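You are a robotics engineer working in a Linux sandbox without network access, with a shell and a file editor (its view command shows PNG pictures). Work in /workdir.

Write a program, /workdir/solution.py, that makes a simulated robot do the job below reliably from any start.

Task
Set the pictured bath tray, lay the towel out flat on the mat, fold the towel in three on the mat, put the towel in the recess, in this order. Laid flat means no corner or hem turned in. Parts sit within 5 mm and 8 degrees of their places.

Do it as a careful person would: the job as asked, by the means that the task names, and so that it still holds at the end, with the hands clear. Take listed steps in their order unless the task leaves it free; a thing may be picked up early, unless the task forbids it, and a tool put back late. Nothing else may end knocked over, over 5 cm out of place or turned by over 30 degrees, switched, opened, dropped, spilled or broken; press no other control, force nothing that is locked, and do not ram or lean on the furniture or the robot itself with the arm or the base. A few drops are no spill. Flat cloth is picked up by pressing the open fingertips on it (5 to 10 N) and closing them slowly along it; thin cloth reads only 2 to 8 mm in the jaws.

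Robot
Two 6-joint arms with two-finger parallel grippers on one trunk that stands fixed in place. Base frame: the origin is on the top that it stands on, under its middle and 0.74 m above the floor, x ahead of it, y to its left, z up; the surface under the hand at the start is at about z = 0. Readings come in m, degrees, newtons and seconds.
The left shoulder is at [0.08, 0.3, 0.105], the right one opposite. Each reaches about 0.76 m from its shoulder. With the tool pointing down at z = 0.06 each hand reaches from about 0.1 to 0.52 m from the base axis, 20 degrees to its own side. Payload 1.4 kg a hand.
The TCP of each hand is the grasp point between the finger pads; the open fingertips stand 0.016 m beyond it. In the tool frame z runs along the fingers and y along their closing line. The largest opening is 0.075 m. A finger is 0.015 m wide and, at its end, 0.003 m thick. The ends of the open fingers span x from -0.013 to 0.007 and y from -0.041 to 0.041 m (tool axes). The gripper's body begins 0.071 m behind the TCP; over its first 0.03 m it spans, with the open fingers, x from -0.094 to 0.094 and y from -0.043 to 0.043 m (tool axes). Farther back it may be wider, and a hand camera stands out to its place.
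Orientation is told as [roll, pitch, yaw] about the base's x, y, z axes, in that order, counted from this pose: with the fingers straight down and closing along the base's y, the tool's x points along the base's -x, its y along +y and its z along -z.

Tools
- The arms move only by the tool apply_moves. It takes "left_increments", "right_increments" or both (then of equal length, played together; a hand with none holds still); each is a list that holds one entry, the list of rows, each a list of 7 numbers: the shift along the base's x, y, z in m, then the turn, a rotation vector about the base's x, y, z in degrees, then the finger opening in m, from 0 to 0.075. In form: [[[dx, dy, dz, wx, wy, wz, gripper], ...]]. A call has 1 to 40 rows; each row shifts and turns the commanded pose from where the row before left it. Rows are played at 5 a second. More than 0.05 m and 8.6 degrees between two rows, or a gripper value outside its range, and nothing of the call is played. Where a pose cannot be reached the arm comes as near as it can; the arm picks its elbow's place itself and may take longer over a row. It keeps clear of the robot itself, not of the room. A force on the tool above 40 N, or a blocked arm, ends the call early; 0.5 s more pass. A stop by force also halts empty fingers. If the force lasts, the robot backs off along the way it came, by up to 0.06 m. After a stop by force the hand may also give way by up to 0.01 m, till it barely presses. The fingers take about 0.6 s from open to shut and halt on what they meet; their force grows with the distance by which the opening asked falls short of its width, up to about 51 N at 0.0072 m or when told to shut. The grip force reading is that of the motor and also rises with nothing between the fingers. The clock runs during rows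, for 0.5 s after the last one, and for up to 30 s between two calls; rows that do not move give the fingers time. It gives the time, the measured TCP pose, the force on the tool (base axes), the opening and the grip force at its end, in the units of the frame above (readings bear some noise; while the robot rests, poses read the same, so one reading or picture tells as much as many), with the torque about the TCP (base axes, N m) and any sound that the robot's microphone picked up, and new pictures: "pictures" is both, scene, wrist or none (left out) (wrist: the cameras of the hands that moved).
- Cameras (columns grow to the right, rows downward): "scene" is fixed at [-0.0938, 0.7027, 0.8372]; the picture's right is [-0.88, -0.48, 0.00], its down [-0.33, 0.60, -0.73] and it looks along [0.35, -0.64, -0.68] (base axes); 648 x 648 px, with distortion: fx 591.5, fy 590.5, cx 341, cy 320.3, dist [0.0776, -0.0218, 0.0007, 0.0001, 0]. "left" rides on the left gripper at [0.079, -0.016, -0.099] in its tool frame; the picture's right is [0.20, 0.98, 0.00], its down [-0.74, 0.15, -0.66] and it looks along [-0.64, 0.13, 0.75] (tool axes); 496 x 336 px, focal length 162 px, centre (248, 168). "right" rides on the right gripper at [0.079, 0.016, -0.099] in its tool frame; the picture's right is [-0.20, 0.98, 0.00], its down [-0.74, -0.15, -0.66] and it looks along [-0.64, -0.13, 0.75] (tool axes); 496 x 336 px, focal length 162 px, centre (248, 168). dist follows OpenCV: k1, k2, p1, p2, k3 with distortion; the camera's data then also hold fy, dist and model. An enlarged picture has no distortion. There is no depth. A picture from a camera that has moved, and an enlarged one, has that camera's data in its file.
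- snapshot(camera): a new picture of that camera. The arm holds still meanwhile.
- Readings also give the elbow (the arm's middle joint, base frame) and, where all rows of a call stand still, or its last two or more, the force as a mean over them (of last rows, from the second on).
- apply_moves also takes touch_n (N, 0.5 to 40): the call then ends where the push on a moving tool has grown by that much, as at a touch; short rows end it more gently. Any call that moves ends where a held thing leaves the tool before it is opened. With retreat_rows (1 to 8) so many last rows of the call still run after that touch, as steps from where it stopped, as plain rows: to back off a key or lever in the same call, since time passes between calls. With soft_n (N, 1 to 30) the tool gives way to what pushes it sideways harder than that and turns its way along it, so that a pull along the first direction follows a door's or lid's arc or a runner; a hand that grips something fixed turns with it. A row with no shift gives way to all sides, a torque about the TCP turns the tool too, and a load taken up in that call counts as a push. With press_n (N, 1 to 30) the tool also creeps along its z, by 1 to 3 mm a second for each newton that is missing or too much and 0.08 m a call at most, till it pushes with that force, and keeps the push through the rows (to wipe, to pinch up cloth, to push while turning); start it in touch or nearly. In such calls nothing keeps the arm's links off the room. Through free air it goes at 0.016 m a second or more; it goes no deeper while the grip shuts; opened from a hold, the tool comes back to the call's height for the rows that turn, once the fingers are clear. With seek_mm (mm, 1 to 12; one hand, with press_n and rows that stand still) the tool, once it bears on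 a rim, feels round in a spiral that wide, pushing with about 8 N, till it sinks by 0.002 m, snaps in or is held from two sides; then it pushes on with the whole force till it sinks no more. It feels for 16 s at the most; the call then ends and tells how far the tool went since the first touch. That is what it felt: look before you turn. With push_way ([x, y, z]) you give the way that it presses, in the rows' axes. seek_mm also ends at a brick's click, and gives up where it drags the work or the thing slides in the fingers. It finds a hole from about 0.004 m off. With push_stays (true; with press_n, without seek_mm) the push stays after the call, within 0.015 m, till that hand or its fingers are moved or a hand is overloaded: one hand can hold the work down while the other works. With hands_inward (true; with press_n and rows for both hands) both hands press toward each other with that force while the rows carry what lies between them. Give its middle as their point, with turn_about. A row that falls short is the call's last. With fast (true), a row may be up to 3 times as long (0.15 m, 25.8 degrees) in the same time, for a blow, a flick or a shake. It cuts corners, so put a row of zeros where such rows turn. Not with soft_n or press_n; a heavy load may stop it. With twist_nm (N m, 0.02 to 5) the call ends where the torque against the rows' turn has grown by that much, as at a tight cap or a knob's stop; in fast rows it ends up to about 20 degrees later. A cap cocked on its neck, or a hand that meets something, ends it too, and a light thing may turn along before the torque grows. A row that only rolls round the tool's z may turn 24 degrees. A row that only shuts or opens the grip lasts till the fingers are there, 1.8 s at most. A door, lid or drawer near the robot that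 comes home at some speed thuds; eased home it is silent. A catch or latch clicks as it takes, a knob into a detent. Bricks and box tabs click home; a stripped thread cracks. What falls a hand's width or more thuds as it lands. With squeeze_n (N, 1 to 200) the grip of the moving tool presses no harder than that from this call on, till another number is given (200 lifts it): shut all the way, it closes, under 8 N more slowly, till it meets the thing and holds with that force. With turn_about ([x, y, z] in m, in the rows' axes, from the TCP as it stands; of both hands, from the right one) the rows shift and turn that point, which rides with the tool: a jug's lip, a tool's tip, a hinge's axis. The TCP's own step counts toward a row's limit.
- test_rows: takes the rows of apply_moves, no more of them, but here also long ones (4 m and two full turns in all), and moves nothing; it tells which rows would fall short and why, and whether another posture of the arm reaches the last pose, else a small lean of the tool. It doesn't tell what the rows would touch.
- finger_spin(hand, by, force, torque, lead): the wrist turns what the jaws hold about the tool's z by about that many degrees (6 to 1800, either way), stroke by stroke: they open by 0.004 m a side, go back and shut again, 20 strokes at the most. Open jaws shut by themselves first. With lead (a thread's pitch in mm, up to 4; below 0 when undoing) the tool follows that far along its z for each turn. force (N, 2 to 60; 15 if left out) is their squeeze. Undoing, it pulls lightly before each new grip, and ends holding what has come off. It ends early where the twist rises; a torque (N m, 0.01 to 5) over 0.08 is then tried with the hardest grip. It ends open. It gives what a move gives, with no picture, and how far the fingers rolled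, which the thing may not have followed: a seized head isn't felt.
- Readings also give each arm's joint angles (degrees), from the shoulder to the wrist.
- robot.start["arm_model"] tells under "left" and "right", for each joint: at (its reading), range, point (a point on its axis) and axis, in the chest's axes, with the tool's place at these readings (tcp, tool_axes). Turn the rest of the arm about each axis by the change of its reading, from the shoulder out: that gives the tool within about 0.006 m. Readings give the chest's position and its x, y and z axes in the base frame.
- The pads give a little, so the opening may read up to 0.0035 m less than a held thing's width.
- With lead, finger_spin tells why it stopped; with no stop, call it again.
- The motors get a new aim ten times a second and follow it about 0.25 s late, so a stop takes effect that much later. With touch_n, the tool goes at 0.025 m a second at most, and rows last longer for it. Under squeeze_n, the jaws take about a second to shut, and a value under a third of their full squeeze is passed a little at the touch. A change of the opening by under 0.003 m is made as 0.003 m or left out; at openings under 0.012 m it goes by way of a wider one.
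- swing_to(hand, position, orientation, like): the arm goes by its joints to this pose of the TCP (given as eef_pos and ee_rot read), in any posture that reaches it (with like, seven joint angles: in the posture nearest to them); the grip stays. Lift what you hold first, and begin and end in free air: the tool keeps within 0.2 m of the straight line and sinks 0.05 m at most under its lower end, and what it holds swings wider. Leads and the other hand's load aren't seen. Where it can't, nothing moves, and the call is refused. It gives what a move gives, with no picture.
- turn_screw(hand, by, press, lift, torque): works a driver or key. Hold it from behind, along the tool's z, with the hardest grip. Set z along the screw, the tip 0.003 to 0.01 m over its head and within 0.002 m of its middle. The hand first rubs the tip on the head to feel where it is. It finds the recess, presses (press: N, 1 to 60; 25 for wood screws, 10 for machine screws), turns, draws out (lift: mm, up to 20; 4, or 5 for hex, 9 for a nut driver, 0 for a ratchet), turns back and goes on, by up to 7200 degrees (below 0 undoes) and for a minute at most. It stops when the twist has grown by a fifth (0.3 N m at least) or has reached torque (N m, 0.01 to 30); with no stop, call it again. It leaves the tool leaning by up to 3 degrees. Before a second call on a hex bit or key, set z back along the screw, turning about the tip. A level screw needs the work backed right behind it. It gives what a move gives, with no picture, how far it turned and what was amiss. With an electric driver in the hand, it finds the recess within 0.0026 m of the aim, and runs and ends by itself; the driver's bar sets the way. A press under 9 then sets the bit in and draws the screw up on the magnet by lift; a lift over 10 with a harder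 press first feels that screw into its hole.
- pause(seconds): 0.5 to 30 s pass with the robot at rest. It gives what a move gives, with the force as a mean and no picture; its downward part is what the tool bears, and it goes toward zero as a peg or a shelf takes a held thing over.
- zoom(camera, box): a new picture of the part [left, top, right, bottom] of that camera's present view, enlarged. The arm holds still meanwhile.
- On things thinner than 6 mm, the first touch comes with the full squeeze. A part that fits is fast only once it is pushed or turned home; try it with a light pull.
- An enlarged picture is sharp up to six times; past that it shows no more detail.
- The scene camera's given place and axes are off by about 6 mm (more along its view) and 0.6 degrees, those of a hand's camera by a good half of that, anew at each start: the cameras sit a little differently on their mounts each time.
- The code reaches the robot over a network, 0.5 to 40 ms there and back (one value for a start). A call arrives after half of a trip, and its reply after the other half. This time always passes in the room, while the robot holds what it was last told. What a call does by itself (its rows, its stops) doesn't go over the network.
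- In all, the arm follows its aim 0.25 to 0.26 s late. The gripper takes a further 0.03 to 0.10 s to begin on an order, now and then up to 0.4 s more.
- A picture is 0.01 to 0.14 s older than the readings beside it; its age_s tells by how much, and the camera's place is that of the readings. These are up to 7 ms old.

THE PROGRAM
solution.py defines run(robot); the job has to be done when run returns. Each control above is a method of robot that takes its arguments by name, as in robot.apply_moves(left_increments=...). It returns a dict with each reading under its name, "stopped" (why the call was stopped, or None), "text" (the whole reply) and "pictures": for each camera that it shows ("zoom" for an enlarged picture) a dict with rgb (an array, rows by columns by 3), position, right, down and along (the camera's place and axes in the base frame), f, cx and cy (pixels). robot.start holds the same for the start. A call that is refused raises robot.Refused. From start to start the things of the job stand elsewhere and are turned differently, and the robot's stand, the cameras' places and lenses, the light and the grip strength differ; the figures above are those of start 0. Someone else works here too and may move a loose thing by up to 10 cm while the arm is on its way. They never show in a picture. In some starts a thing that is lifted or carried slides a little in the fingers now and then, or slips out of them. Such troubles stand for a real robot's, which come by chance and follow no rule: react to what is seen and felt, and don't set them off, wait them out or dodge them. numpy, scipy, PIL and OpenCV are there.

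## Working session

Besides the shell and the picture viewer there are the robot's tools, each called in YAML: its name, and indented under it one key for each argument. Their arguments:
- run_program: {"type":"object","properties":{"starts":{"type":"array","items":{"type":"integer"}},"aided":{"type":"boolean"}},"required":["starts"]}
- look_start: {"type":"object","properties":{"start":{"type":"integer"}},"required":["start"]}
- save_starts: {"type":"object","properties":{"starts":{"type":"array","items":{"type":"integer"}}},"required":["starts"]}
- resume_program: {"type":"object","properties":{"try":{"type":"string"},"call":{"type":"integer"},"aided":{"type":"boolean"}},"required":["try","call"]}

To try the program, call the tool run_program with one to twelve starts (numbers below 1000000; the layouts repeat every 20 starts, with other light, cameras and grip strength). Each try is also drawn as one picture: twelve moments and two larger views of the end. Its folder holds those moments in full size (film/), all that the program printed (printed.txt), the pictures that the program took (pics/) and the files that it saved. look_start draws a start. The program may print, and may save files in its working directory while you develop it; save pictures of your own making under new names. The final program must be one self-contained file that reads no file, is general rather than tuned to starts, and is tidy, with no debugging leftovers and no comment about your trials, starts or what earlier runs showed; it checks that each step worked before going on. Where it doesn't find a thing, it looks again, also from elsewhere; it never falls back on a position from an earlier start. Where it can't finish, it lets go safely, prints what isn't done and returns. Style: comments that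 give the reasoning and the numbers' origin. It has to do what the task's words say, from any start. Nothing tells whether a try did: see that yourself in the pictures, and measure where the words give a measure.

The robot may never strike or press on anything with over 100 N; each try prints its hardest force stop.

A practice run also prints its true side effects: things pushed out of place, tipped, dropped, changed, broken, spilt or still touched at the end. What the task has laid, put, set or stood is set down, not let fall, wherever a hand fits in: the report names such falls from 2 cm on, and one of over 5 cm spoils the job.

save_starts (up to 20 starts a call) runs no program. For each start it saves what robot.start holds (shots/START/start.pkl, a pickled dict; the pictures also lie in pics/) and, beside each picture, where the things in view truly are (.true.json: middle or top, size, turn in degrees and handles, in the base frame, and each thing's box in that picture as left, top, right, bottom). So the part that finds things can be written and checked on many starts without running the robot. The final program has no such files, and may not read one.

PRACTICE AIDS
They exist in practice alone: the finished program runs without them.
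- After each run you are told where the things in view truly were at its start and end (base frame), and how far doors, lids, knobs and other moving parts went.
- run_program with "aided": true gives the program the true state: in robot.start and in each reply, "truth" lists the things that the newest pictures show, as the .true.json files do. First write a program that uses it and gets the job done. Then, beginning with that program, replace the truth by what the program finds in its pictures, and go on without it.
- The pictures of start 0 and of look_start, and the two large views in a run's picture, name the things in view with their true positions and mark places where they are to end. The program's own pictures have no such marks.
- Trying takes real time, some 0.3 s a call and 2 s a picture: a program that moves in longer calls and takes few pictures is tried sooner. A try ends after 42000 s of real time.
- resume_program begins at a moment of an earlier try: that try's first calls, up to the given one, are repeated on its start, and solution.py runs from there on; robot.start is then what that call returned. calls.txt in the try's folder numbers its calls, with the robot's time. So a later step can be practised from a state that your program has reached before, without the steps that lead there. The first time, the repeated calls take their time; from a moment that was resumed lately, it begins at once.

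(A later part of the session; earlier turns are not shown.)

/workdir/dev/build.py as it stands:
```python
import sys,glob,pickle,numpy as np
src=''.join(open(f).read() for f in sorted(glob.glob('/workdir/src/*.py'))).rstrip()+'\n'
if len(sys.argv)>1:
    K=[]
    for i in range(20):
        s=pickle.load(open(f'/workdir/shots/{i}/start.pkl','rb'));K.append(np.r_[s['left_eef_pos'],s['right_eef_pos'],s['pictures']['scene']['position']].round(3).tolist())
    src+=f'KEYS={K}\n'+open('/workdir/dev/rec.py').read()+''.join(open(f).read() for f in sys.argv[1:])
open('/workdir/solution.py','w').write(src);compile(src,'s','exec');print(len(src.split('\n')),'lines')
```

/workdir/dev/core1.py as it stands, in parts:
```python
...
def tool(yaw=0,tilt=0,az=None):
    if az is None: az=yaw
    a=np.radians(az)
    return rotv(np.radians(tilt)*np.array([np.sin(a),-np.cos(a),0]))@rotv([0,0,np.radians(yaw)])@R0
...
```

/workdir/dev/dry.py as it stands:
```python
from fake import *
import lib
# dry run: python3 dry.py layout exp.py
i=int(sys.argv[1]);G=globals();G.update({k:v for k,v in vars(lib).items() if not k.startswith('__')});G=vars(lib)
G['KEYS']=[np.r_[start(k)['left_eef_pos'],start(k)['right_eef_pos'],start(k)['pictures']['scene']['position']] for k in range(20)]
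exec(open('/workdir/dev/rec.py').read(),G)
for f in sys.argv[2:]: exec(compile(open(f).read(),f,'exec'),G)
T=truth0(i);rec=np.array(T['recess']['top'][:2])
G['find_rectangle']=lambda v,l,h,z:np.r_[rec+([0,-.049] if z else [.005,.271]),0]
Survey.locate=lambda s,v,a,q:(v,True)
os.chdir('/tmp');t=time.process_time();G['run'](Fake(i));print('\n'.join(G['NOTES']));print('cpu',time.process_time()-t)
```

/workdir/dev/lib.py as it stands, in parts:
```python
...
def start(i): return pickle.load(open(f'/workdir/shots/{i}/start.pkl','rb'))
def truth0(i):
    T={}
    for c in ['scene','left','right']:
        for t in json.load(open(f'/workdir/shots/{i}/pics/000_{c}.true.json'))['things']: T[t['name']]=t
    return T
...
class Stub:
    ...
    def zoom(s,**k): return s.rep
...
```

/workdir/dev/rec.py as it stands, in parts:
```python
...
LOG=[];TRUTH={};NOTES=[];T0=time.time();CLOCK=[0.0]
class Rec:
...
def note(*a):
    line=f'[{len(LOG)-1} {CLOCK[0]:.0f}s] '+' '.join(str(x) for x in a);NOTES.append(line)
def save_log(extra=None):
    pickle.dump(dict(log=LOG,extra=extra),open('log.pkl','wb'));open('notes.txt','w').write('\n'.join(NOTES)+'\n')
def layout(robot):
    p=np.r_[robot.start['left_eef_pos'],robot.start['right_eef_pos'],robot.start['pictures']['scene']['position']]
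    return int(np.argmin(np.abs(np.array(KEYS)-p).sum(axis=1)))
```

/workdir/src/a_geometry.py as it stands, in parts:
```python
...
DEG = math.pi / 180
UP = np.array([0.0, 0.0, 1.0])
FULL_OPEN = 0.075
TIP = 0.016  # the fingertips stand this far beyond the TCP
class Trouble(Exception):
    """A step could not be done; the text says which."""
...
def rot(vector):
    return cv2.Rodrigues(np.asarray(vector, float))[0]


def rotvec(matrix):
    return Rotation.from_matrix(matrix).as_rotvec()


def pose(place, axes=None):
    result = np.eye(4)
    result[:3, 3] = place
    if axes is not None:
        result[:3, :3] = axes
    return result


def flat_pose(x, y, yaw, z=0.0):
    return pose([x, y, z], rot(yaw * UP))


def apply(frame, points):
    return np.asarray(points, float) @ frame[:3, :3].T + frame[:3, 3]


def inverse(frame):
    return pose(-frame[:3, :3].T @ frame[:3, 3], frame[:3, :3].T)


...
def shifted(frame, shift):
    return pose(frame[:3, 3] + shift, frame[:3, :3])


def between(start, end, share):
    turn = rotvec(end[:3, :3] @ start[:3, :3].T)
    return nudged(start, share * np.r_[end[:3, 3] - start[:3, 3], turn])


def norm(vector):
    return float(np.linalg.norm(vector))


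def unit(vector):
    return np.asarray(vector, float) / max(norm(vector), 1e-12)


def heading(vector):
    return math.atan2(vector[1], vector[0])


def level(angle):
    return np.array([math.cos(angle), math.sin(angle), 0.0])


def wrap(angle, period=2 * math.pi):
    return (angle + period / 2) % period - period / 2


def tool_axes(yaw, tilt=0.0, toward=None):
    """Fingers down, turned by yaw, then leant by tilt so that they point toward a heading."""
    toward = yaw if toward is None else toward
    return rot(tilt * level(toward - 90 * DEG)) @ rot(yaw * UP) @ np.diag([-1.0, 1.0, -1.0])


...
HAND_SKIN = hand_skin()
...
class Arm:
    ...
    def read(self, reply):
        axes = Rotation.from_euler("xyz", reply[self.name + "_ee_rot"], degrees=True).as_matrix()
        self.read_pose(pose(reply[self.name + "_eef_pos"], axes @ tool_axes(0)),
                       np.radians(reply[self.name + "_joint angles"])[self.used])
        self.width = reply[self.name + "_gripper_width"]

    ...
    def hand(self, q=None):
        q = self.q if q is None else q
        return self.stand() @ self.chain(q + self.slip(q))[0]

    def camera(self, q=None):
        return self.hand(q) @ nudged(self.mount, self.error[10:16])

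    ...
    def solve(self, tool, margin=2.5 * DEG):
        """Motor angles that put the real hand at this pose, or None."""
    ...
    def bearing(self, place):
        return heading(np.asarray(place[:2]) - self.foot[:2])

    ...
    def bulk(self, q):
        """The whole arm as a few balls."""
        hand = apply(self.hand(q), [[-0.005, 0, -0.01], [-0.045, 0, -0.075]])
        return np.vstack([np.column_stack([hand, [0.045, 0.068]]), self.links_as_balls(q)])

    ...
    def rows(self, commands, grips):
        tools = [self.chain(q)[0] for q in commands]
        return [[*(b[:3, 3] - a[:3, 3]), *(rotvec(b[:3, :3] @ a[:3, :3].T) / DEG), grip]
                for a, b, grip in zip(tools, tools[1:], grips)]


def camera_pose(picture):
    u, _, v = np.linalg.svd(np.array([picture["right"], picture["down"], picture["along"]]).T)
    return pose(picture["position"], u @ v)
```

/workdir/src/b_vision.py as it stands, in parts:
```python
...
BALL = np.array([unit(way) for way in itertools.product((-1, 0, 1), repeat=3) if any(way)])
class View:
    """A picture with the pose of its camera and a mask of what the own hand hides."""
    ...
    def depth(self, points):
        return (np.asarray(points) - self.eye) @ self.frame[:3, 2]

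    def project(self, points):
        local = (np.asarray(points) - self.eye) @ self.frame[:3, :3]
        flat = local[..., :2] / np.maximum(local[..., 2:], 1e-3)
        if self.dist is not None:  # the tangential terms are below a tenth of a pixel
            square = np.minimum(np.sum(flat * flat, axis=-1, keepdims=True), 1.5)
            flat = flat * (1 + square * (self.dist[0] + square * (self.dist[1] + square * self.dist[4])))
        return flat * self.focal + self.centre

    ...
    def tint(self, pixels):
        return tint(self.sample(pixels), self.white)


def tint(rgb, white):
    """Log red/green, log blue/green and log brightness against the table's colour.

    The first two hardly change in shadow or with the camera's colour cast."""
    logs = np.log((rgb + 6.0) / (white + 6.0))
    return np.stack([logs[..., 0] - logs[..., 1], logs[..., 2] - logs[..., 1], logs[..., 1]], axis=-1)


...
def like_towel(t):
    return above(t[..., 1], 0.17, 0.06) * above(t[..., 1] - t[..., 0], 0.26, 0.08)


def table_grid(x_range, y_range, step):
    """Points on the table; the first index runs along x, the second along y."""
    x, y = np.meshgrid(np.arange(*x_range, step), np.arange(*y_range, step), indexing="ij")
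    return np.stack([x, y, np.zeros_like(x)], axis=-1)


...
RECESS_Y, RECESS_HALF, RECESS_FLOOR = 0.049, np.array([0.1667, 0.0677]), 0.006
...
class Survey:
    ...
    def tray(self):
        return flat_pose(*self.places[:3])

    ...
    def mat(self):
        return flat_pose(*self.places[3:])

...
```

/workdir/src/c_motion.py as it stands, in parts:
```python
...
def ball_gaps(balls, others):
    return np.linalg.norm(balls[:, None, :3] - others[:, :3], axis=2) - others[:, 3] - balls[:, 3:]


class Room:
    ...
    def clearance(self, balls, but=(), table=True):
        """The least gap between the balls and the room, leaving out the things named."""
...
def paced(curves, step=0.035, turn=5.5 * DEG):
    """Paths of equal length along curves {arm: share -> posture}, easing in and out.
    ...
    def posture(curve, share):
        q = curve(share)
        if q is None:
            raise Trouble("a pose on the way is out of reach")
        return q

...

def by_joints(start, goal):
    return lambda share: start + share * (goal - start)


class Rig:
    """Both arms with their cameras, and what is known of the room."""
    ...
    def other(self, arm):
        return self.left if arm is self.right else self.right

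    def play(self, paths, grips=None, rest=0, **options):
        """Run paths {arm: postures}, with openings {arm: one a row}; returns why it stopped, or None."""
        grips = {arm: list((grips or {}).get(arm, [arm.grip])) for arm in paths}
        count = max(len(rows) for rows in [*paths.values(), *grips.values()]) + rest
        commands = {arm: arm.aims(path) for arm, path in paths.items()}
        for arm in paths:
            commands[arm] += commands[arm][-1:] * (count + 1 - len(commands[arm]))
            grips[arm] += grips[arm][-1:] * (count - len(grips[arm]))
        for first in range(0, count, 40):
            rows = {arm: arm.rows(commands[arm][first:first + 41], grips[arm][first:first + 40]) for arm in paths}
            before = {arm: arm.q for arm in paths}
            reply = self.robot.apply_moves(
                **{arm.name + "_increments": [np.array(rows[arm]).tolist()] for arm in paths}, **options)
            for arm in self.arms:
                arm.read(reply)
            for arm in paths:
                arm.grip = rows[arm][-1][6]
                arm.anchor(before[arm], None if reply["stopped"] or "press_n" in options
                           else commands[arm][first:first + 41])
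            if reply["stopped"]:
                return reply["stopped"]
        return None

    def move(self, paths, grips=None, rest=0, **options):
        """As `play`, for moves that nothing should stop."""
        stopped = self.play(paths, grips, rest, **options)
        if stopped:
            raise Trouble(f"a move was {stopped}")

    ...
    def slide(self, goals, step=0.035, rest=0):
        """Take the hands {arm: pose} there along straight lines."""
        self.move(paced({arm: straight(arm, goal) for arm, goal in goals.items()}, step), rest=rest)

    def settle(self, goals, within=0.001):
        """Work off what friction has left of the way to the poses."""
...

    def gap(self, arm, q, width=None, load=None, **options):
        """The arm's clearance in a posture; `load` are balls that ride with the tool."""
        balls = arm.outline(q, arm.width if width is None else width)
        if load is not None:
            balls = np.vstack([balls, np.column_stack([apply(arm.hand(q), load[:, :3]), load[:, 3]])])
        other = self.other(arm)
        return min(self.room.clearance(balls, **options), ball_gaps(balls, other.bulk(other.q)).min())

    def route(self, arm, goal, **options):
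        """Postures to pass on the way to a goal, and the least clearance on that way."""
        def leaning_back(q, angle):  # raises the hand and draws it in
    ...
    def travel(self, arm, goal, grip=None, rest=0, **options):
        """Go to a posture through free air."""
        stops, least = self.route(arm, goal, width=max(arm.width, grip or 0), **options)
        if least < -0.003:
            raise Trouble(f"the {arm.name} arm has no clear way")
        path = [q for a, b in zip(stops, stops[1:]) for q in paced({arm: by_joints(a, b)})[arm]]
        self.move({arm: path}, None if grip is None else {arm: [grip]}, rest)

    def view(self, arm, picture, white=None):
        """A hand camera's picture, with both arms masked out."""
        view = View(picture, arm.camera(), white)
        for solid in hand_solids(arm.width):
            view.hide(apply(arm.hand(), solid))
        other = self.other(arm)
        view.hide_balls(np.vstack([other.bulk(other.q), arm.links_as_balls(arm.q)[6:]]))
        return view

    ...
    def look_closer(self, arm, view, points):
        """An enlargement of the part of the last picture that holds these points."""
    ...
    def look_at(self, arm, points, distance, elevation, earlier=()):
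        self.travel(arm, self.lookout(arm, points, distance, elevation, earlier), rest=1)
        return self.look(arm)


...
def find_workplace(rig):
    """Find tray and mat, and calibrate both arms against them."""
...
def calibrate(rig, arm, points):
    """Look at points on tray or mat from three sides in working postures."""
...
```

View /workdir/v/s.png

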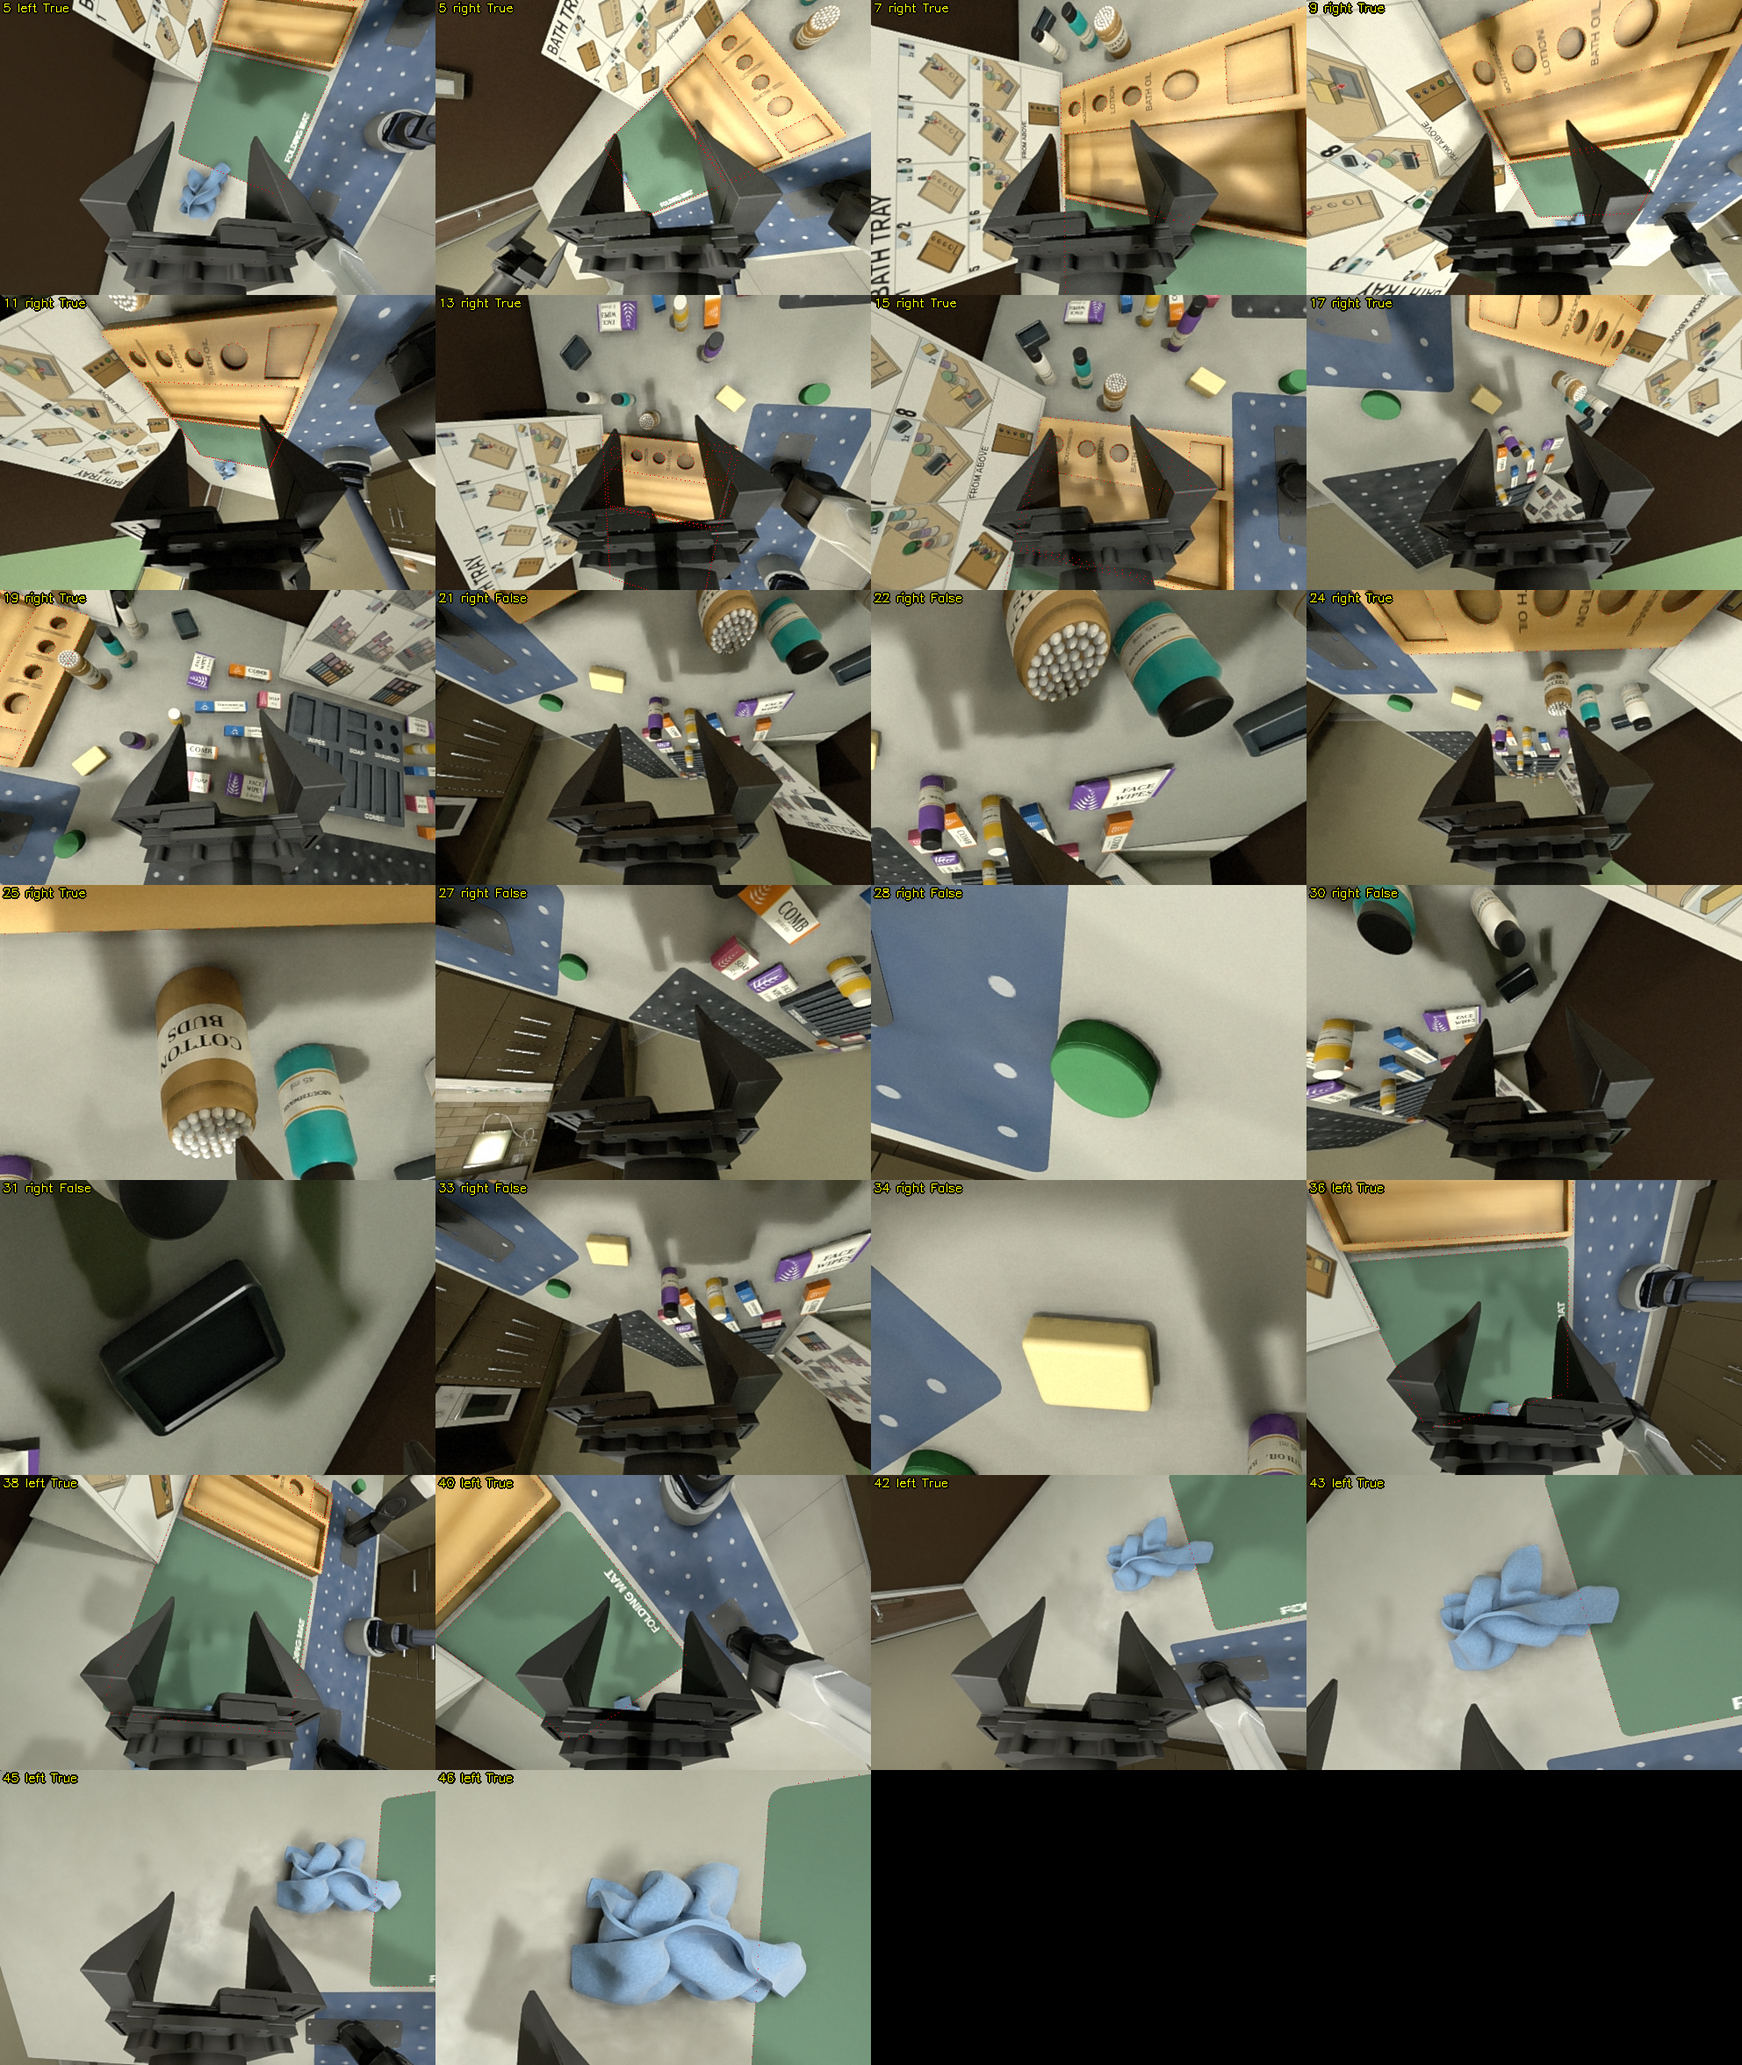

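```bash
cd /workdir; python3 - <<'E'
p='/workdir/src/c_motion.py';s=open(p).read()
s=s.replace('''def by_joints(start, goal):
''','''def tips_at(place, axes):
    """The pose with the middle of the fingertips at this place."""
    return pose(place - TIP * axes[:, 2], axes)


def tips_of(tool):
    return apply(tool, [0, 0, TIP])


def leaning(arm, tool):
    """The posture for a pose, with the fingers leant outward about their tips as far as reach needs."""
    tips = tips_of(tool)

    def leant(angle):
        return arm.solve(tips_at(tips, rot(angle * level(arm.bearing(tips) - 90 * DEG)) @ tool[:3, :3]))

    enough = next((angle for angle in np.radians(np.arange(0, 90, 6)) if leant(angle) is not None), None)
    if enough is None:
        return None
    for step in np.radians([3, 1.5, 0.75, 0.4, 0.2, 0.1]):
        if enough >= step and leant(enough - step) is not None:
            enough -= step
    return leant(enough)


def by_joints(start, goal):
''')
s=s.replace('''        other = self.other(arm)
        return min(self.room.clearance(balls, **options), ball_gaps(balls, other.bulk(other.q)).min())
''','''        other = self.other(arm)
        return min(self.room.clearance(balls, **options),
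                   ball_gaps(balls, other.bulk(other.q if beside is None else beside)).min(),
                   ball_gaps(balls[:len(HAND_SKIN) + 4], np.array([[*arm.foot[:2], z, 0.052] for z in (0.04, 0.1)])).min())
''').replace('''    def gap(self, arm, q, width=None, load=None, **options):
        """The arm's clearance in a posture; `load` are balls that ride with the tool."""
''','''    def gap(self, arm, q, width=None, load=None, beside=None, **options):
        """The arm's clearance in a posture, also from its own foot.

        `load` are balls that ride with the tool, `beside` is the other arm's posture."""
''')
s=s.replace('''    def view(self, arm, picture, white=None):
''','''    def travel_together(self, goals, grip=None):
        """Take one or both arms to postures {arm: goal}, at once where that way is clear."""
        if len(goals) == 2:
            paths = paced({arm: by_joints(arm.q, goal) for arm, goal in goals.items()})
            if all(self.gap(arm, q, FULL_OPEN, beside=beside) > 0.015
                   for arm in goals for q, beside in zip(paths[arm], paths[self.other(arm)])):
                return self.move(paths, None if grip is None else {arm: [grip] for arm in goals})
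        for arm in sorted(goals, key=lambda arm: -self.route(arm, goals[arm])[1]):
            self.travel(arm, goals[arm], grip)

    def view(self, arm, picture, white=None):
''')
open(p,'w').write(s)
E
cat > dev/e4.py <<'E'
def pinch_axes(rig, arm, spot, closing, opening, play=60):
    options=[]
    for off in range(-play,play+1,10):
        for side in (90,-90):
            for tilt in range(-44,45,4):
                options.append((abs(off)*1.0+abs(tilt)*(0.5 if tilt>0 else .8)+abs(wrap(closing+(side+off)*DEG-arm.bearing(spot)))/DEG*.1,closing+(side+off)*DEG,tilt*DEG))
    for cost,yaw,tilt in sorted(options):
        axes=tool_axes(yaw,tilt)
        qs=[arm.solve(tips_at(spot+z*UP,axes),4*DEG) for z in (-.012,.03)]
        if all(q is not None for q in qs) and rig.gap(arm,qs[1],opening,beside=np.radians([0,-60,60,0,90,0]))>.012: return axes,cost
    raise Trouble(f'no pinch {arm.name} {spot}')
def sweep(rig,keys,step=.03,**options):
    def curve(arm,poses):
        def f(s):
            k=min(int(s*(len(poses)-1)),len(poses)-2);u=s*(len(poses)-1)-k
            return leaning(arm,tips_at((1-u)*tips_of(poses[k])+u*tips_of(poses[k+1]),between(poses[k],poses[k+1],u)[:3,:3]))
        return f
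    return rig.play(paced({arm:curve(arm,[arm.hand()]+list(p)) for arm,p in keys.items()},step),**options)
def state(rig,t):
    r=LOG[-1][2]
    note(t,r['stopped'],*[f"{a.name[0]}: tip{tips_of(a.hand())} F{r.get(a.name+'_ft_force')} w{a.width}" for a in rig.arms])
def pinch(rig,spots,opening):
    poses={a:tips_at(p,pinch_axes(rig,a,p,c,opening)[0]) for a,(p,c) in spots.items()}
    note('pinch',{a.name:(tips_of(T),round(heading(T[:3,1])/DEG),round(math.acos(-T[2,2])/DEG)) for a,T in poses.items()})
    rig.travel_together({a:leaning(a,shifted(T,.1*UP)) for a,T in poses.items()},opening)
    sweep(rig,{a:[shifted(T,.025*UP)] for a,T in poses.items()})
    rig.slide({a:shifted(T,.011*UP) for a,T in poses.items()});rig.settle({a:shifted(T,.011*UP) for a,T in poses.items()},.002);state(rig,'low')
    rig.play({a:[] for a in poses},rest=6,press_n=7,push_way=[0,0,-1]);state(rig,'pressed')
    rig.play({a:[] for a in poses},{a:np.linspace(opening,0,6)[1:] for a in poses},press_n=7,push_way=[0,0,-1]);state(rig,'shut')
    sweep(rig,{a:[shifted(a.hand(),.04*UP)] for a in poses});state(rig,'lifted')
    return poses
def peek(rig,arms):
    for a in arms:
        v=View(rig.robot.start['pictures'][a.name],a.camera());rig.look_closer(a,v,tips_of(a.hand())+.045*BALL)
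def scene(rig,c,size):
    p=rig.robot.start['pictures']['scene'];v=View(p,camera_pose(p));u=v.project(c);h=min(324,max(54,size/2*p['f']/v.depth(c)));u=np.clip(u,h,648-h)
    rig.robot.zoom(camera='scene',box=[int(u[0]-h),int(u[1]-h),int(u[0]+h),int(u[1]+h)])
def corners(rig):
    rec=TRUTH['recess'];T=rig.survey.tray@inverse(flat_pose(rec['top'][0],rec['top'][1],0)@pose([0,-RECESS_Y,0]))
    t=TRUTH['towel'];return apply(T,t['own_corners']),apply(T,t['centre'])
def look_towel(rig,t):
    L,R=rig.arms;C,c=corners(rig);c=c*[1,1,0] if t in('start','recess') else apply(rig.survey.mat,[0,0,0])
    area=c+table_grid((-.18,.19),(-.18,.19),.09).reshape(-1,3)
    if t!='start': rig.travel(R,np.radians([0,-10,94,80,90,0]))
    v=rig.look_at(L,area,.42,85*DEG);w=rig.look_closer(L,v,area);tw=TRUTH['towel']
    note('TOWEL',t,v.fitted,tw['own_corners'],tw['lies_open'],tw['top_z']);return w
def release(rig,arms,style,opening,ways):
    if style==1: rig.play({a:[] for a in arms},{a:np.linspace(0,opening,4)[1:] for a in arms})
    if style==2:
        rig.play({a:[] for a in arms},rest=4,press_n=2,push_way=[0,0,-1]);rig.play({a:[] for a in arms},{a:np.linspace(0,opening,4)[1:] for a in arms},press_n=2,push_way=[0,0,-1])
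    if style==3:
        rig.play({a:[] for a in arms},{a:[.014] for a in arms});sweep(rig,{a:[shifted(a.hand(),.035*ways[a])] for a in arms},.01)
    state(rig,'released')
    sweep(rig,{a:[shifted(a.hand(),.03*UP),shifted(a.hand(),.11*UP)] for a in arms})
def corner_spot(C,k,j,var):
    ang,a,b,opening=var;other=[m for m in((k+1)%4,(k-1)%4) if m!=j][0]
    e=unit((C[j]-C[k])*[1,1,0]);n=np.cross(UP,e);n*=np.sign(n@(C[other]-C[k]) or 1)
    return (C[k]+a*e+b*n)*[1,1,0],heading(math.cos(ang*DEG)*e-math.sin(ang*DEG)*n)
def hang_lay(rig,poses,turn,var,style):
    L,R=rig.arms;mat=rig.survey.mat;d=norm(tips_of(L.hand())-tips_of(R.hand()));d=min(d,.25)
    yaw={a:heading(-poses[a][:3,0])+turn for a in poses}
    def at(x,z,d,tilt): return {a:tips_at(apply(mat,[x,s*d/2,z]),rot([0,-tilt*DEG,0])@tool_axes(yaw[a])) for a,s in((L,1),(R,-1))}
    mid=at(.08,.17,d,20);top=at(.13,.33,d,50)
    sweep(rig,{a:[mid[a],top[a]] for a in poses});state(rig,'up')
    sweep(rig,{a:[at(.15,.33,d+.005,50)[a]] for a in poses});state(rig,'pre')
    sweep(rig,{a:[at(.15,.33,.38,50)[a]] for a in poses},step=.005,touch_n=4);state(rig,'taut')
    d=norm(tips_of(L.hand())-tips_of(R.hand()));note('taut distance',d);scene(rig,apply(mat,[.15,0,.17]),.5);d-=.004
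    ends={}
    for a,s in((L,1),(R,-1)):
        p=apply(mat,[-.145,s*d/2,0]);ends[a]=tips_at(p,pinch_axes(rig,a,p,yaw[a]+90*DEG,var[3],0)[0]) if 0 else tips_at(p,tool_axes(yaw[a]))
    keys=[at(.15-.295*s-.03*math.sin(math.pi*s),.29-.275*s,d,45*(1-s)) for s in np.linspace(0,1,6)]
    sweep(rig,{a:[k[a] for k in keys] for a in poses},.025);state(rig,'down')
    g={a:shifted(ends[a],.006*UP) for a in poses};rig.slide(g);rig.settle(g,.002);state(rig,'laid');peek(rig,rig.arms)
    release(rig,rig.arms,style,var[3],{a:-mat[:3,0] for a in poses})
def edge_pair(rig,C,far):
    order=np.argsort(C[:,0]);pair=order[2:] if far else order[:2];return sorted(pair,key=lambda k:-C[k][1])
VARS={'V3':(0,.022,.014,.034),'V1a':(90,.016,.022,.034),'V1b':(90,.016,.010,.034),'V2':(45,.018,.018,.032),'V4':(-45,.016,.016,.034)}
PLAN=[('V3',1),('V3',2),('V3',3),('V1a',1),('V1a',3),('V1b',1),('V1b',3),('V2',1),('V2',2),('V2',3),('V4',1),('V4',3)]
def run(robot):
    lay=layout(robot);robot=Rec(robot);name,style=PLAN[lay%12];var=VARS[name];note(lay,name,style)
    try:
        rig=Rig(robot);L,R=rig.arms
        find_workplace(rig);mat=rig.survey.mat
        calibrate(rig,R,apply(rig.survey.tray,table_grid((-.15,.16),(-.1,.11),.1).reshape(-1,3)))
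        area=apply(rig.survey.tray,table_grid((-.3,.31),(-.38,-.1),.065).reshape(-1,3));views=[]
        for k in range(4): views.append(rig.look_at(R,area,.35,60*DEG,views))
        calibrate(rig,L,apply(rig.survey.mat,table_grid((-.18,.19),(-.25,.0),.09).reshape(-1,3)))
        look_towel(rig,'start');C,c=corners(rig);mat=rig.survey.mat
        d=unit((c-C[2])*[1,1,0]);P=pinch(rig,{L:(C[2]*[1,1,0]+.026*d,heading(d)+90*DEG)},.034)
        g=apply(mat,[-.05,-.11,0]);ax=pinch_axes(rig,L,g,heading(P[L][:3,1]),.034,90)[0]
        if norm(rotvec(ax@P[L][:3,:3].T))>2: ax=P[L][:3,:3]
        sweep(rig,{L:[tips_at(g+.035*UP,ax)]},.025);sweep(rig,{L:[tips_at(g+.008*UP,ax)]});release(rig,[L],1,.034,None)
        w=look_towel(rig,'dragged');C,c=corners(rig)
        def expo(k):
            pts=C[k]+.03*np.array([level(a) for a in np.arange(0,6.28,.3)]);return like_towel(w.tint(w.project(pts))).mean()
        j=min((1,3),key=expo);note('exposure',expo(1),expo(3),j)
        def inward(k):
            ways=np.array([level(a) for a in np.arange(0,6.28,.3)]);return unit(like_towel(w.tint(w.project(C[k]+.03*ways)))@ways+1e-3*unit((c-C[k])*[1,1,0]))
        e=heading(C[j]-C[2]);turn=wrap(90*DEG-e)
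        P=pinch(rig,{a:(C[k]*[1,1,0]+.026*inward(k),heading(inward(k))+90*DEG) for a,k in((L,j),(R,2))},.034);peek(rig,rig.arms)
        P={a:pose(T[:3,3],tool_axes(np.clip(heading(-T[:3,0])+turn,a.bearing(T[:3,3])-50*DEG,a.bearing(T[:3,3])+50*DEG))) for a,T in P.items()}
        hang_lay(rig,P,0,var,style);look_towel(rig,'lay1');C,c=corners(rig)
        l,r=edge_pair(rig,C,True);P=pinch(rig,{L:corner_spot(C,l,r,var),R:corner_spot(C,r,l,var)},var[3]);peek(rig,rig.arms)
        hang_lay(rig,P,wrap(90*DEG-heading(C[l]-C[r])),var,style);look_towel(rig,'lay2');C,c=corners(rig)
        way=unit((C[edge_pair(rig,C,True)].mean(axis=0)-C[edge_pair(rig,C,False)].mean(axis=0))*[1,1,0])
        for far in(True,False):
            l,r=edge_pair(rig,C,far);sp={L:corner_spot(C,l,r,var),R:corner_spot(C,r,l,var)};P=pinch(rig,sp,var[3]);peek(rig,rig.arms);w_=-way if far else way
            span=.2-2*var[2]-.01;keys={};ends={}
            for a in P:
                g=sp[a][0]+span*w_;ax=pinch_axes(rig,a,g,heading(P[a][:3,1]),var[3],30)[0]
                if norm(rotvec(ax@P[a][:3,:3].T))>2: ax=P[a][:3,:3]
                ends[a]=tips_at(g+(.009 if far else .013)*UP,ax)
                keys[a]=[shifted(between(P[a],ends[a],s),z*UP) for s,z in((.2,.055),(.45,.07),(.75,.05),(1,.012))]
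            sweep(rig,keys,.02);rig.slide(ends);rig.settle(ends,.002);state(rig,'folded');peek(rig,rig.arms);release(rig,rig.arms,style,var[3],{a:w_ for a in P})
            look_towel(rig,f'fold{far}')
            if far: C0=C;C=corners(rig)[0];C[edge_pair(rig,C0,True)]=C0[edge_pair(rig,C0,True)]
        c=corners(rig)[1]*[1,1,0];e=np.cross(UP,way);ins,op,cl=[(.012,.045,0),(.03,.045,0),(.02,.06,90)][lay%3];note('carry',ins,op,cl)
        P=pinch(rig,{L:(c+(.15-ins)*e,heading(e)+cl*DEG),R:(c-(.15-ins)*e,heading(e)+cl*DEG)},op);peek(rig,rig.arms)
        d=norm(tips_of(L.hand())-tips_of(R.hand()));goal=apply(rig.survey.tray,[0,RECESS_Y,0]);turn=wrap(heading(-rig.survey.tray[:3,0])-heading(e))
        def held(s,z): return {a:tips_at(c+s*(goal-c)+z*UP+sd*d/2*level(heading(e)+s*turn),rot(s*turn*UP)@tool_axes(heading(-P[a][:3,0]))) for a,sd in((L,1),(R,-1))}
        keys=[held(0,.08)]+[held(s,.085) for s in np.linspace(.2,1,5)]
        sweep(rig,{a:[k[a] for k in keys] for a in P},.025);state(rig,'over');scene(rig,goal+.05*UP,.45)
        sweep(rig,{a:[held(1,.014)[a]] for a in P},.012);state(rig,'in');release(rig,rig.arms,1,op,None)
        look_towel(rig,'recess')
    except Exception: note(traceback.format_exc());print(traceback.format_exc()[-150:])
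    save_log()
E
cd dev; python3 - <<'E'
from lib import *
print({i:truth0(i)['mat']['top'][:2] for i in range(20) if truth0(i)['mat']['top'][:2]!=[.36,.085]})
E
cat > fakecloth.py <<'E'
_c=corners
def corners(rig):
    n=sum('TOWEL' in l for l in NOTES);m=rig.survey.mat
    if n<=1: return _c(rig)
    C={2:[[.1,.25,0],[.08,.13,0],[-.05,-.13,0],[-.1,.15,0]]}.get(n,[[.14,.15,0],[.14,-.15,0],[-.16,-.15,0],[-.16,.15,0]])
    return apply(m,C),apply(m,np.mean(C,axis=0))
E
for i in 0 1 3 7 9 10 15; do python3 dry.py $i /workdir/dev/e4.py /workdir/dev/fakecloth.py | grep -v "tip\[\|TOWEL\|expos\|taut d" | cut -c1-200|tail -n 12; done
```

```text
    ~~~~~^^^^^^^^^^^^^^^^^^^^^^^^^^^^^^^^^^^^^^^^^^^^^^
  File "/workdir/dev/e4.py", line 18, in sweep
    return rig.play(paced({arm:curve(arm,[arm.hand()]+list(p)) for arm,p in keys.items()},step),**options)
                    ~~~~~^^^^^^^^^^^^^^^^^^^^^^^^^^^^^^^^^^^^^^^^^^^^^^^^^^^^^^^^^^^^^^^^^^^^^^
  File "/workdir/src/c_motion.py", line 48, in paced
    tools = [arm.chain(posture(curve, share))[0] for share in shares]
                       ~~~~~~~^^^^^^^^^^^^^^
  File "/workdir/src/c_motion.py", line 43, in posture
    raise Trouble("a pose on the way is out of reach")
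lib.Trouble: a pose on the way is out of reach

cpu 3.7127178790000004
    ~~~~~^^^^^^^^^^^^^^^^^^^^^^^^^^^^^^^^^^^^^^^^^^^^^^
  File "/workdir/dev/e4.py", line 18, in sweep
    return rig.play(paced({arm:curve(arm,[arm.hand()]+list(p)) for arm,p in keys.items()},step),**options)
                    ~~~~~^^^^^^^^^^^^^^^^^^^^^^^^^^^^^^^^^^^^^^^^^^^^^^^^^^^^^^^^^^^^^^^^^^^^^^
  File "/workdir/src/c_motion.py", line 48, in paced
    tools = [arm.chain(posture(curve, share))[0] for share in shares]
                       ~~~~~~~^^^^^^^^^^^^^^
  File "/workdir/src/c_motion.py", line 43, in posture
    raise Trouble("a pose on the way is out of reach")
lib.Trouble: a pose on the way is out of reach

cpu 3.723717039
    ~~~~~^^^^^^^^^^^^^^^^^^^^^^^^^^^^^^^^^^^^^^^^^^^^^^
  File "/workdir/dev/e4.py", line 18, in sweep
    return rig.play(paced({arm:curve(arm,[arm.hand()]+list(p)) for arm,p in keys.items()},step),**options)
                    ~~~~~^^^^^^^^^^^^^^^^^^^^^^^^^^^^^^^^^^^^^^^^^^^^^^^^^^^^^^^^^^^^^^^^^^^^^^
  File "/workdir/src/c_motion.py", line 48, in paced
    tools = [arm.chain(posture(curve, share))[0] for share in shares]
                       ~~~~~~~^^^^^^^^^^^^^^
  File "/workdir/src/c_motion.py", line 43, in posture
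    raise Trouble("a pose on the way is out of reach")
lib.Trouble: a pose on the way is out of reach

cpu 3.725474499
    ~~~~~^^^^^^^^^^^^^^^^^^^^^^^^^^^^^^^^^^^^^^^^^^^^^^
  File "/workdir/dev/e4.py", line 18, in sweep
    return rig.play(paced({arm:curve(arm,[arm.hand()]+list(p)) for arm,p in keys.items()},step),**options)
                    ~~~~~^^^^^^^^^^^^^^^^^^^^^^^^^^^^^^^^^^^^^^^^^^^^^^^^^^^^^^^^^^^^^^^^^^^^^^
  File "/workdir/src/c_motion.py", line 48, in paced
    tools = [arm.chain(posture(curve, share))[0] for share in shares]
                       ~~~~~~~^^^^^^^^^^^^^^
  File "/workdir/src/c_motion.py", line 43, in posture
    raise Trouble("a pose on the way is out of reach")
lib.Trouble: a pose on the way is out of reach

cpu 3.719896559
    ~~~~~^^^^^^^^^^^^^^^^^^^^^^^^^^^^^^^^^^^^^^^^^^^^^^
  File "/workdir/dev/e4.py", line 18, in sweep
    return rig.play(paced({arm:curve(arm,[arm.hand()]+list(p)) for arm,p in keys.items()},step),**options)
                    ~~~~~^^^^^^^^^^^^^^^^^^^^^^^^^^^^^^^^^^^^^^^^^^^^^^^^^^^^^^^^^^^^^^^^^^^^^^
  File "/workdir/src/c_motion.py", line 48, in paced
    tools = [arm.chain(posture(curve, share))[0] for share in shares]
                       ~~~~~~~^^^^^^^^^^^^^^
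  File "/workdir/src/c_motion.py", line 43, in posture
    raise Trouble("a pose on the way is out of reach")
lib.Trouble: a pose on the way is out of reach

cpu 3.819953869
    ~~~~~^^^^^^^^^^^^^^^^^^^^^^^^^^^^^^^^^^^^^^^^^^^^^^
  File "/workdir/dev/e4.py", line 18, in sweep
    return rig.play(paced({arm:curve(arm,[arm.hand()]+list(p)) for arm,p in keys.items()},step),**options)
                    ~~~~~^^^^^^^^^^^^^^^^^^^^^^^^^^^^^^^^^^^^^^^^^^^^^^^^^^^^^^^^^^^^^^^^^^^^^^
  File "/workdir/src/c_motion.py", line 48, in paced
    tools = [arm.chain(posture(curve, share))[0] for share in shares]
                       ~~~~~~~^^^^^^^^^^^^^^
  File "/workdir/src/c_motion.py", line 43, in posture
    raise Trouble("a pose on the way is out of reach")
lib.Trouble: a pose on the way is out of reach

cpu 3.7070305790000004
    return rig.play(paced({arm:curve(arm,[arm.hand()]+list(p)) for arm,p in keys.items()},step),**options)
           ~~~~~~~~^^^^^^^^^^^^^^^^^^^^^^^^^^^^^^^^^^^^^^^^^^^^^^^^^^^^^^^^^^^^^^^^^^^^^^^^^^^^^^^^^^^^^^^
  File "/workdir/src/c_motion.py", line 117, in play
    reply = self.robot.apply_moves(
        **{arm.name + "_increments": [np.array(rows[arm]).tolist()] for arm in paths}, **options)
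  File "<string>", line 17, in call
  File "/workdir/dev/fake.py", line 20, in apply_moves
    if norm(row[:3])>.05 or norm(row[3:6])>8.6 or not 0<=row[6]<=.075: raise Refused(f'row {row}')
                                                                       ^^^^^^^^^^^^^^^^^^^^^^^^^^^
fake.Refused: row [-0.008 -0.006  0.001 -6.671 -6.375 -0.058  0.   ]

cpu 1.697931659Traceback (most recent call last):
  File "<stdin>", line 2, in <module>
KeyError: 'mat'
```

```bash
cd /workdir; python3 - <<'E'
p='/workdir/src/c_motion.py';s=open(p).read()
s=s.replace('''        for first in range(0, count, 40):
''','''        row = 0
        while row < count:  # halve the rows that reversing joints have made too long
            steps = np.array([arm.rows(commands[arm][row:row + 2], [0])[0] for arm in paths])
            if max(np.linalg.norm(steps[:, :3], axis=1) / 0.049) < 1 > max(np.linalg.norm(steps[:, 3:6], axis=1) / 8.4):
                row += 1
                continue
            for arm in paths:
                commands[arm].insert(row + 1, (commands[arm][row] + commands[arm][row + 1]) / 2)
                grips[arm].insert(row, grips[arm][row])
            count += 1
        for first in range(0, count, 40):
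''')
open(p,'w').write(s)
E
cd dev; python3 - <<'E'
from lib import *
print({i:truth0(i)['recess']['top'][:2] for i in range(20) if truth0(i)['recess']['top'][:2]!=[.355,-.186]})
E
python3 dry.py 0 /workdir/dev/e4.py /workdir/dev/fakecloth.py | cut -c1-200|grep -v "\^\|~"|tail -n 22
```

```text
{1: [0.305, -0.136], 9: [0.355, -0.086], 13: [0.305, -0.186], 15: [0.355, -0.086], 19: [0.355, -0.136]}
[110 183s] lifted None l: tip[0.214 0.213 0.051] F[0, 0, 0] w0.004 r: tip[ 0.214 -0.043  0.051] F[0, 0, 0] w0.004
[114 186s] folded None l: tip[0.376 0.213 0.013] F[0, 0, 0] w0.004 r: tip[ 0.376 -0.043  0.013] F[0, 0, 0] w0.004
[117 188s] released None l: tip[0.376 0.213 0.013] F[0, 0, 0] w0.034 r: tip[ 0.376 -0.043  0.013] F[0, 0, 0] w0.034
[122 195s] TOWEL foldFalse True [[0.447, 0.475, 0.004], [0.431, 0.344, 0.003], [0.263, 0.344, 0.003], [0.409, 0.511, 0.007]] 0.26 0.082
[122 195s] carry 0.012 0.045 0
[122 195s] pinch {'left': (array([0.35 , 0.223, 0.   ]), 90, 0), 'right': (array([ 0.35 , -0.053,  0.   ]), 90, 0)}
[125 200s] low None l: tip[0.35  0.223 0.011] F[0, 0, 0] w0.045 r: tip[ 0.35  -0.053  0.011] F[0, 0, 0] w0.045
[126 202s] pressed None l: tip[0.35  0.223 0.011] F[0, 0, 0] w0.045 r: tip[ 0.35  -0.053  0.011] F[0, 0, 0] w0.045
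[127 204s] shut None l: tip[0.35  0.223 0.011] F[0, 0, 0] w0.004 r: tip[ 0.35  -0.053  0.011] F[0, 0, 0] w0.004
[128 205s] lifted None l: tip[0.35  0.223 0.051] F[0, 0, 0] w0.004 r: tip[ 0.35  -0.053  0.051] F[0, 0, 0] w0.004
[130 205s] Traceback (most recent call last):
  File "/workdir/dev/e4.py", line 122, in run
    sweep(rig,{a:[k[a] for k in keys] for a in P},.025);state(rig,'over');scene(rig,goal+.05*UP,.45)
  File "/workdir/dev/e4.py", line 18, in sweep
    return rig.play(paced({arm:curve(arm,[arm.hand()]+list(p)) for arm,p in keys.items()},step),**options)
  File "/workdir/src/c_motion.py", line 48, in paced
    tools = [arm.chain(posture(curve, share))[0] for share in shares]
  File "/workdir/src/c_motion.py", line 43, in posture
    raise Trouble("a pose on the way is out of reach")
lib.Trouble: a pose on the way is out of reach

cpu 3.528721479
```

```bash
cd /workdir; python3 - <<'E'
p='/workdir/dev/e4.py';s=open(p).read()
a=s.index("        c=corners(rig)[1]*[1,1,0];e=np.cross(UP,way)");b=s.index("        def held(")
s=s[:a]+'''        c=corners(rig)[1]*[1,1,0];e=np.cross(UP,way);ins,op,cl=[(.012,.045,0),(.03,.045,0),(.02,.065,90),(.02,.04,90)][lay%4];note('carry',ins,op,cl)
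        P=pinch(rig,{L:(c+(.15-ins)*e,heading(e)+cl*DEG),R:(c-(.15-ins)*e,heading(e)+cl*DEG)},op,{L:-90*DEG,R:-90*DEG} if cl else {});peek(rig,rig.arms)
        d=norm(tips_of(L.hand())-tips_of(R.hand()));goal=apply(rig.survey.tray,[0,RECESS_Y,0]);turn=wrap(heading(rig.survey.tray[:3,0]*(-1 if cl else 1))-heading(e))
'''+s[b:]
s=s.replace("def pinch_axes(rig, arm, spot, closing, opening, play=60):","def pinch_axes(rig, arm, spot, closing, opening, play=60, near=None):")
s=s.replace("abs(wrap(closing+(side+off)*DEG-arm.bearing(spot)))/DEG*.1","abs(wrap(closing+(side+off)*DEG-(arm.bearing(spot) if near is None else near)))/DEG*(.1 if near is None else .6)")
s=s.replace("def pinch(rig,spots,opening):","def pinch(rig,spots,opening,near={}):").replace("pinch_axes(rig,a,p,c,opening)[0]) for a,(p,c)","pinch_axes(rig,a,p,c,opening,60,near.get(a))[0]) for a,(p,c)")
s=s.replace("""g=sp[a][0]+span*w_;ax=pinch_axes(rig,a,g,heading(P[a][:3,1]),var[3],30)[0]
                if norm(rotvec(ax@P[a][:3,:3].T))>2: ax=P[a][:3,:3]""","""g=sp[a][0]+span*w_;ax=pinch_axes(rig,a,g,heading(P[a][:3,1]),var[3],60,heading(-P[a][:3,0]))[0]""")
s=s.replace("""ax=pinch_axes(rig,L,g,heading(P[L][:3,1]),.034,90)[0]
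        if norm(rotvec(ax@P[L][:3,:3].T))>2: ax=P[L][:3,:3]""","""ax=pinch_axes(rig,L,g,heading(P[L][:3,1]),.034,90,heading(-P[L][:3,0]))[0]""")
s=s.replace("    yaw={a:heading(-poses[a][:3,0])+turn for a in poses}\n","    yaw={a:np.clip(heading(-poses[a][:3,0])+turn,*((-100*DEG,55*DEG) if a is L else (-45*DEG,100*DEG))) for a in poses};note('yaws',np.degrees(list(yaw.values())))\n")
open(p,'w').write(s)
E
cd dev; for i in 0 1 2 3 4 5 6 7 8 9 10 11; do python3 dry.py $i /workdir/dev/e4.py /workdir/dev/fakecloth.py | cut -c1-200|grep -v "\^\|~"|grep "UNREACH\|in run\|Trouble\|Refused\|TOWEL recess\|^\[0" | cut -c1-60 | tr '\n' ' ';echo; done
```

```text
[0 0s] 0 V3 1 [139 223s] TOWEL recess True [[0.447, 0.475, 0.004], [0.431, 
    raise Trouble("a pose on the way is out of reach") lib.Trouble: a pose on the way is out of reach [0 0s] 1 V3 2   File "/workdir/dev/e4.py", line 120, in run     raise Trouble("a pose on the way is out of reach") lib.Trouble: a pose on the way is out of reach 
[0 0s] 2 V3 3 [143 231s] TOWEL recess True [[0.483, 0.435, 0.003], [0.475, 
[0 0s] 3 V1a 1 [139 229s] TOWEL recess True [[0.457, 0.513, 0.003], [0.428, 
[0 0s] 4 V1a 3 [143 232s] TOWEL recess True [[0.538, 0.444, 0.003], [0.481, 
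[0 0s] 5 V1b 1 [139 225s] TOWEL recess True [[0.559, 0.435, 0.003], [0.565, 
[0 0s] 6 V1b 3 [143 228s] TOWEL recess True [[0.53, 0.502, 0.003], [0.497,  
[0 0s] 7 V2 1 [139 220s] TOWEL recess True [[0.495, 0.538, 0.003], [0.487, 
[0 0s] 8 V2 2 [143 244s] TOWEL recess True [[0.505, 0.491, 0.003], [0.483, 
    raise Trouble("a pose on the way is out of reach") lib.Trouble: a pose on the way is out of reach [0 0s] 9 V2 3   File "/workdir/dev/e4.py", line 120, in run     raise Trouble("a pose on the way is out of reach") lib.Trouble: a pose on the way is out of reach 
[0 0s] 10 V4 1 [140 226s] TOWEL recess True [[0.427, 0.411, 0.003], [0.426, 
[0 0s] 11 V4 3 [144 235s] TOWEL recess True [[0.519, 0.463, 0.003], [0.472, 
```

```bash
cd /workdir; python3 dev/build.py dev/e4.py
```

```text
1166 lines
```

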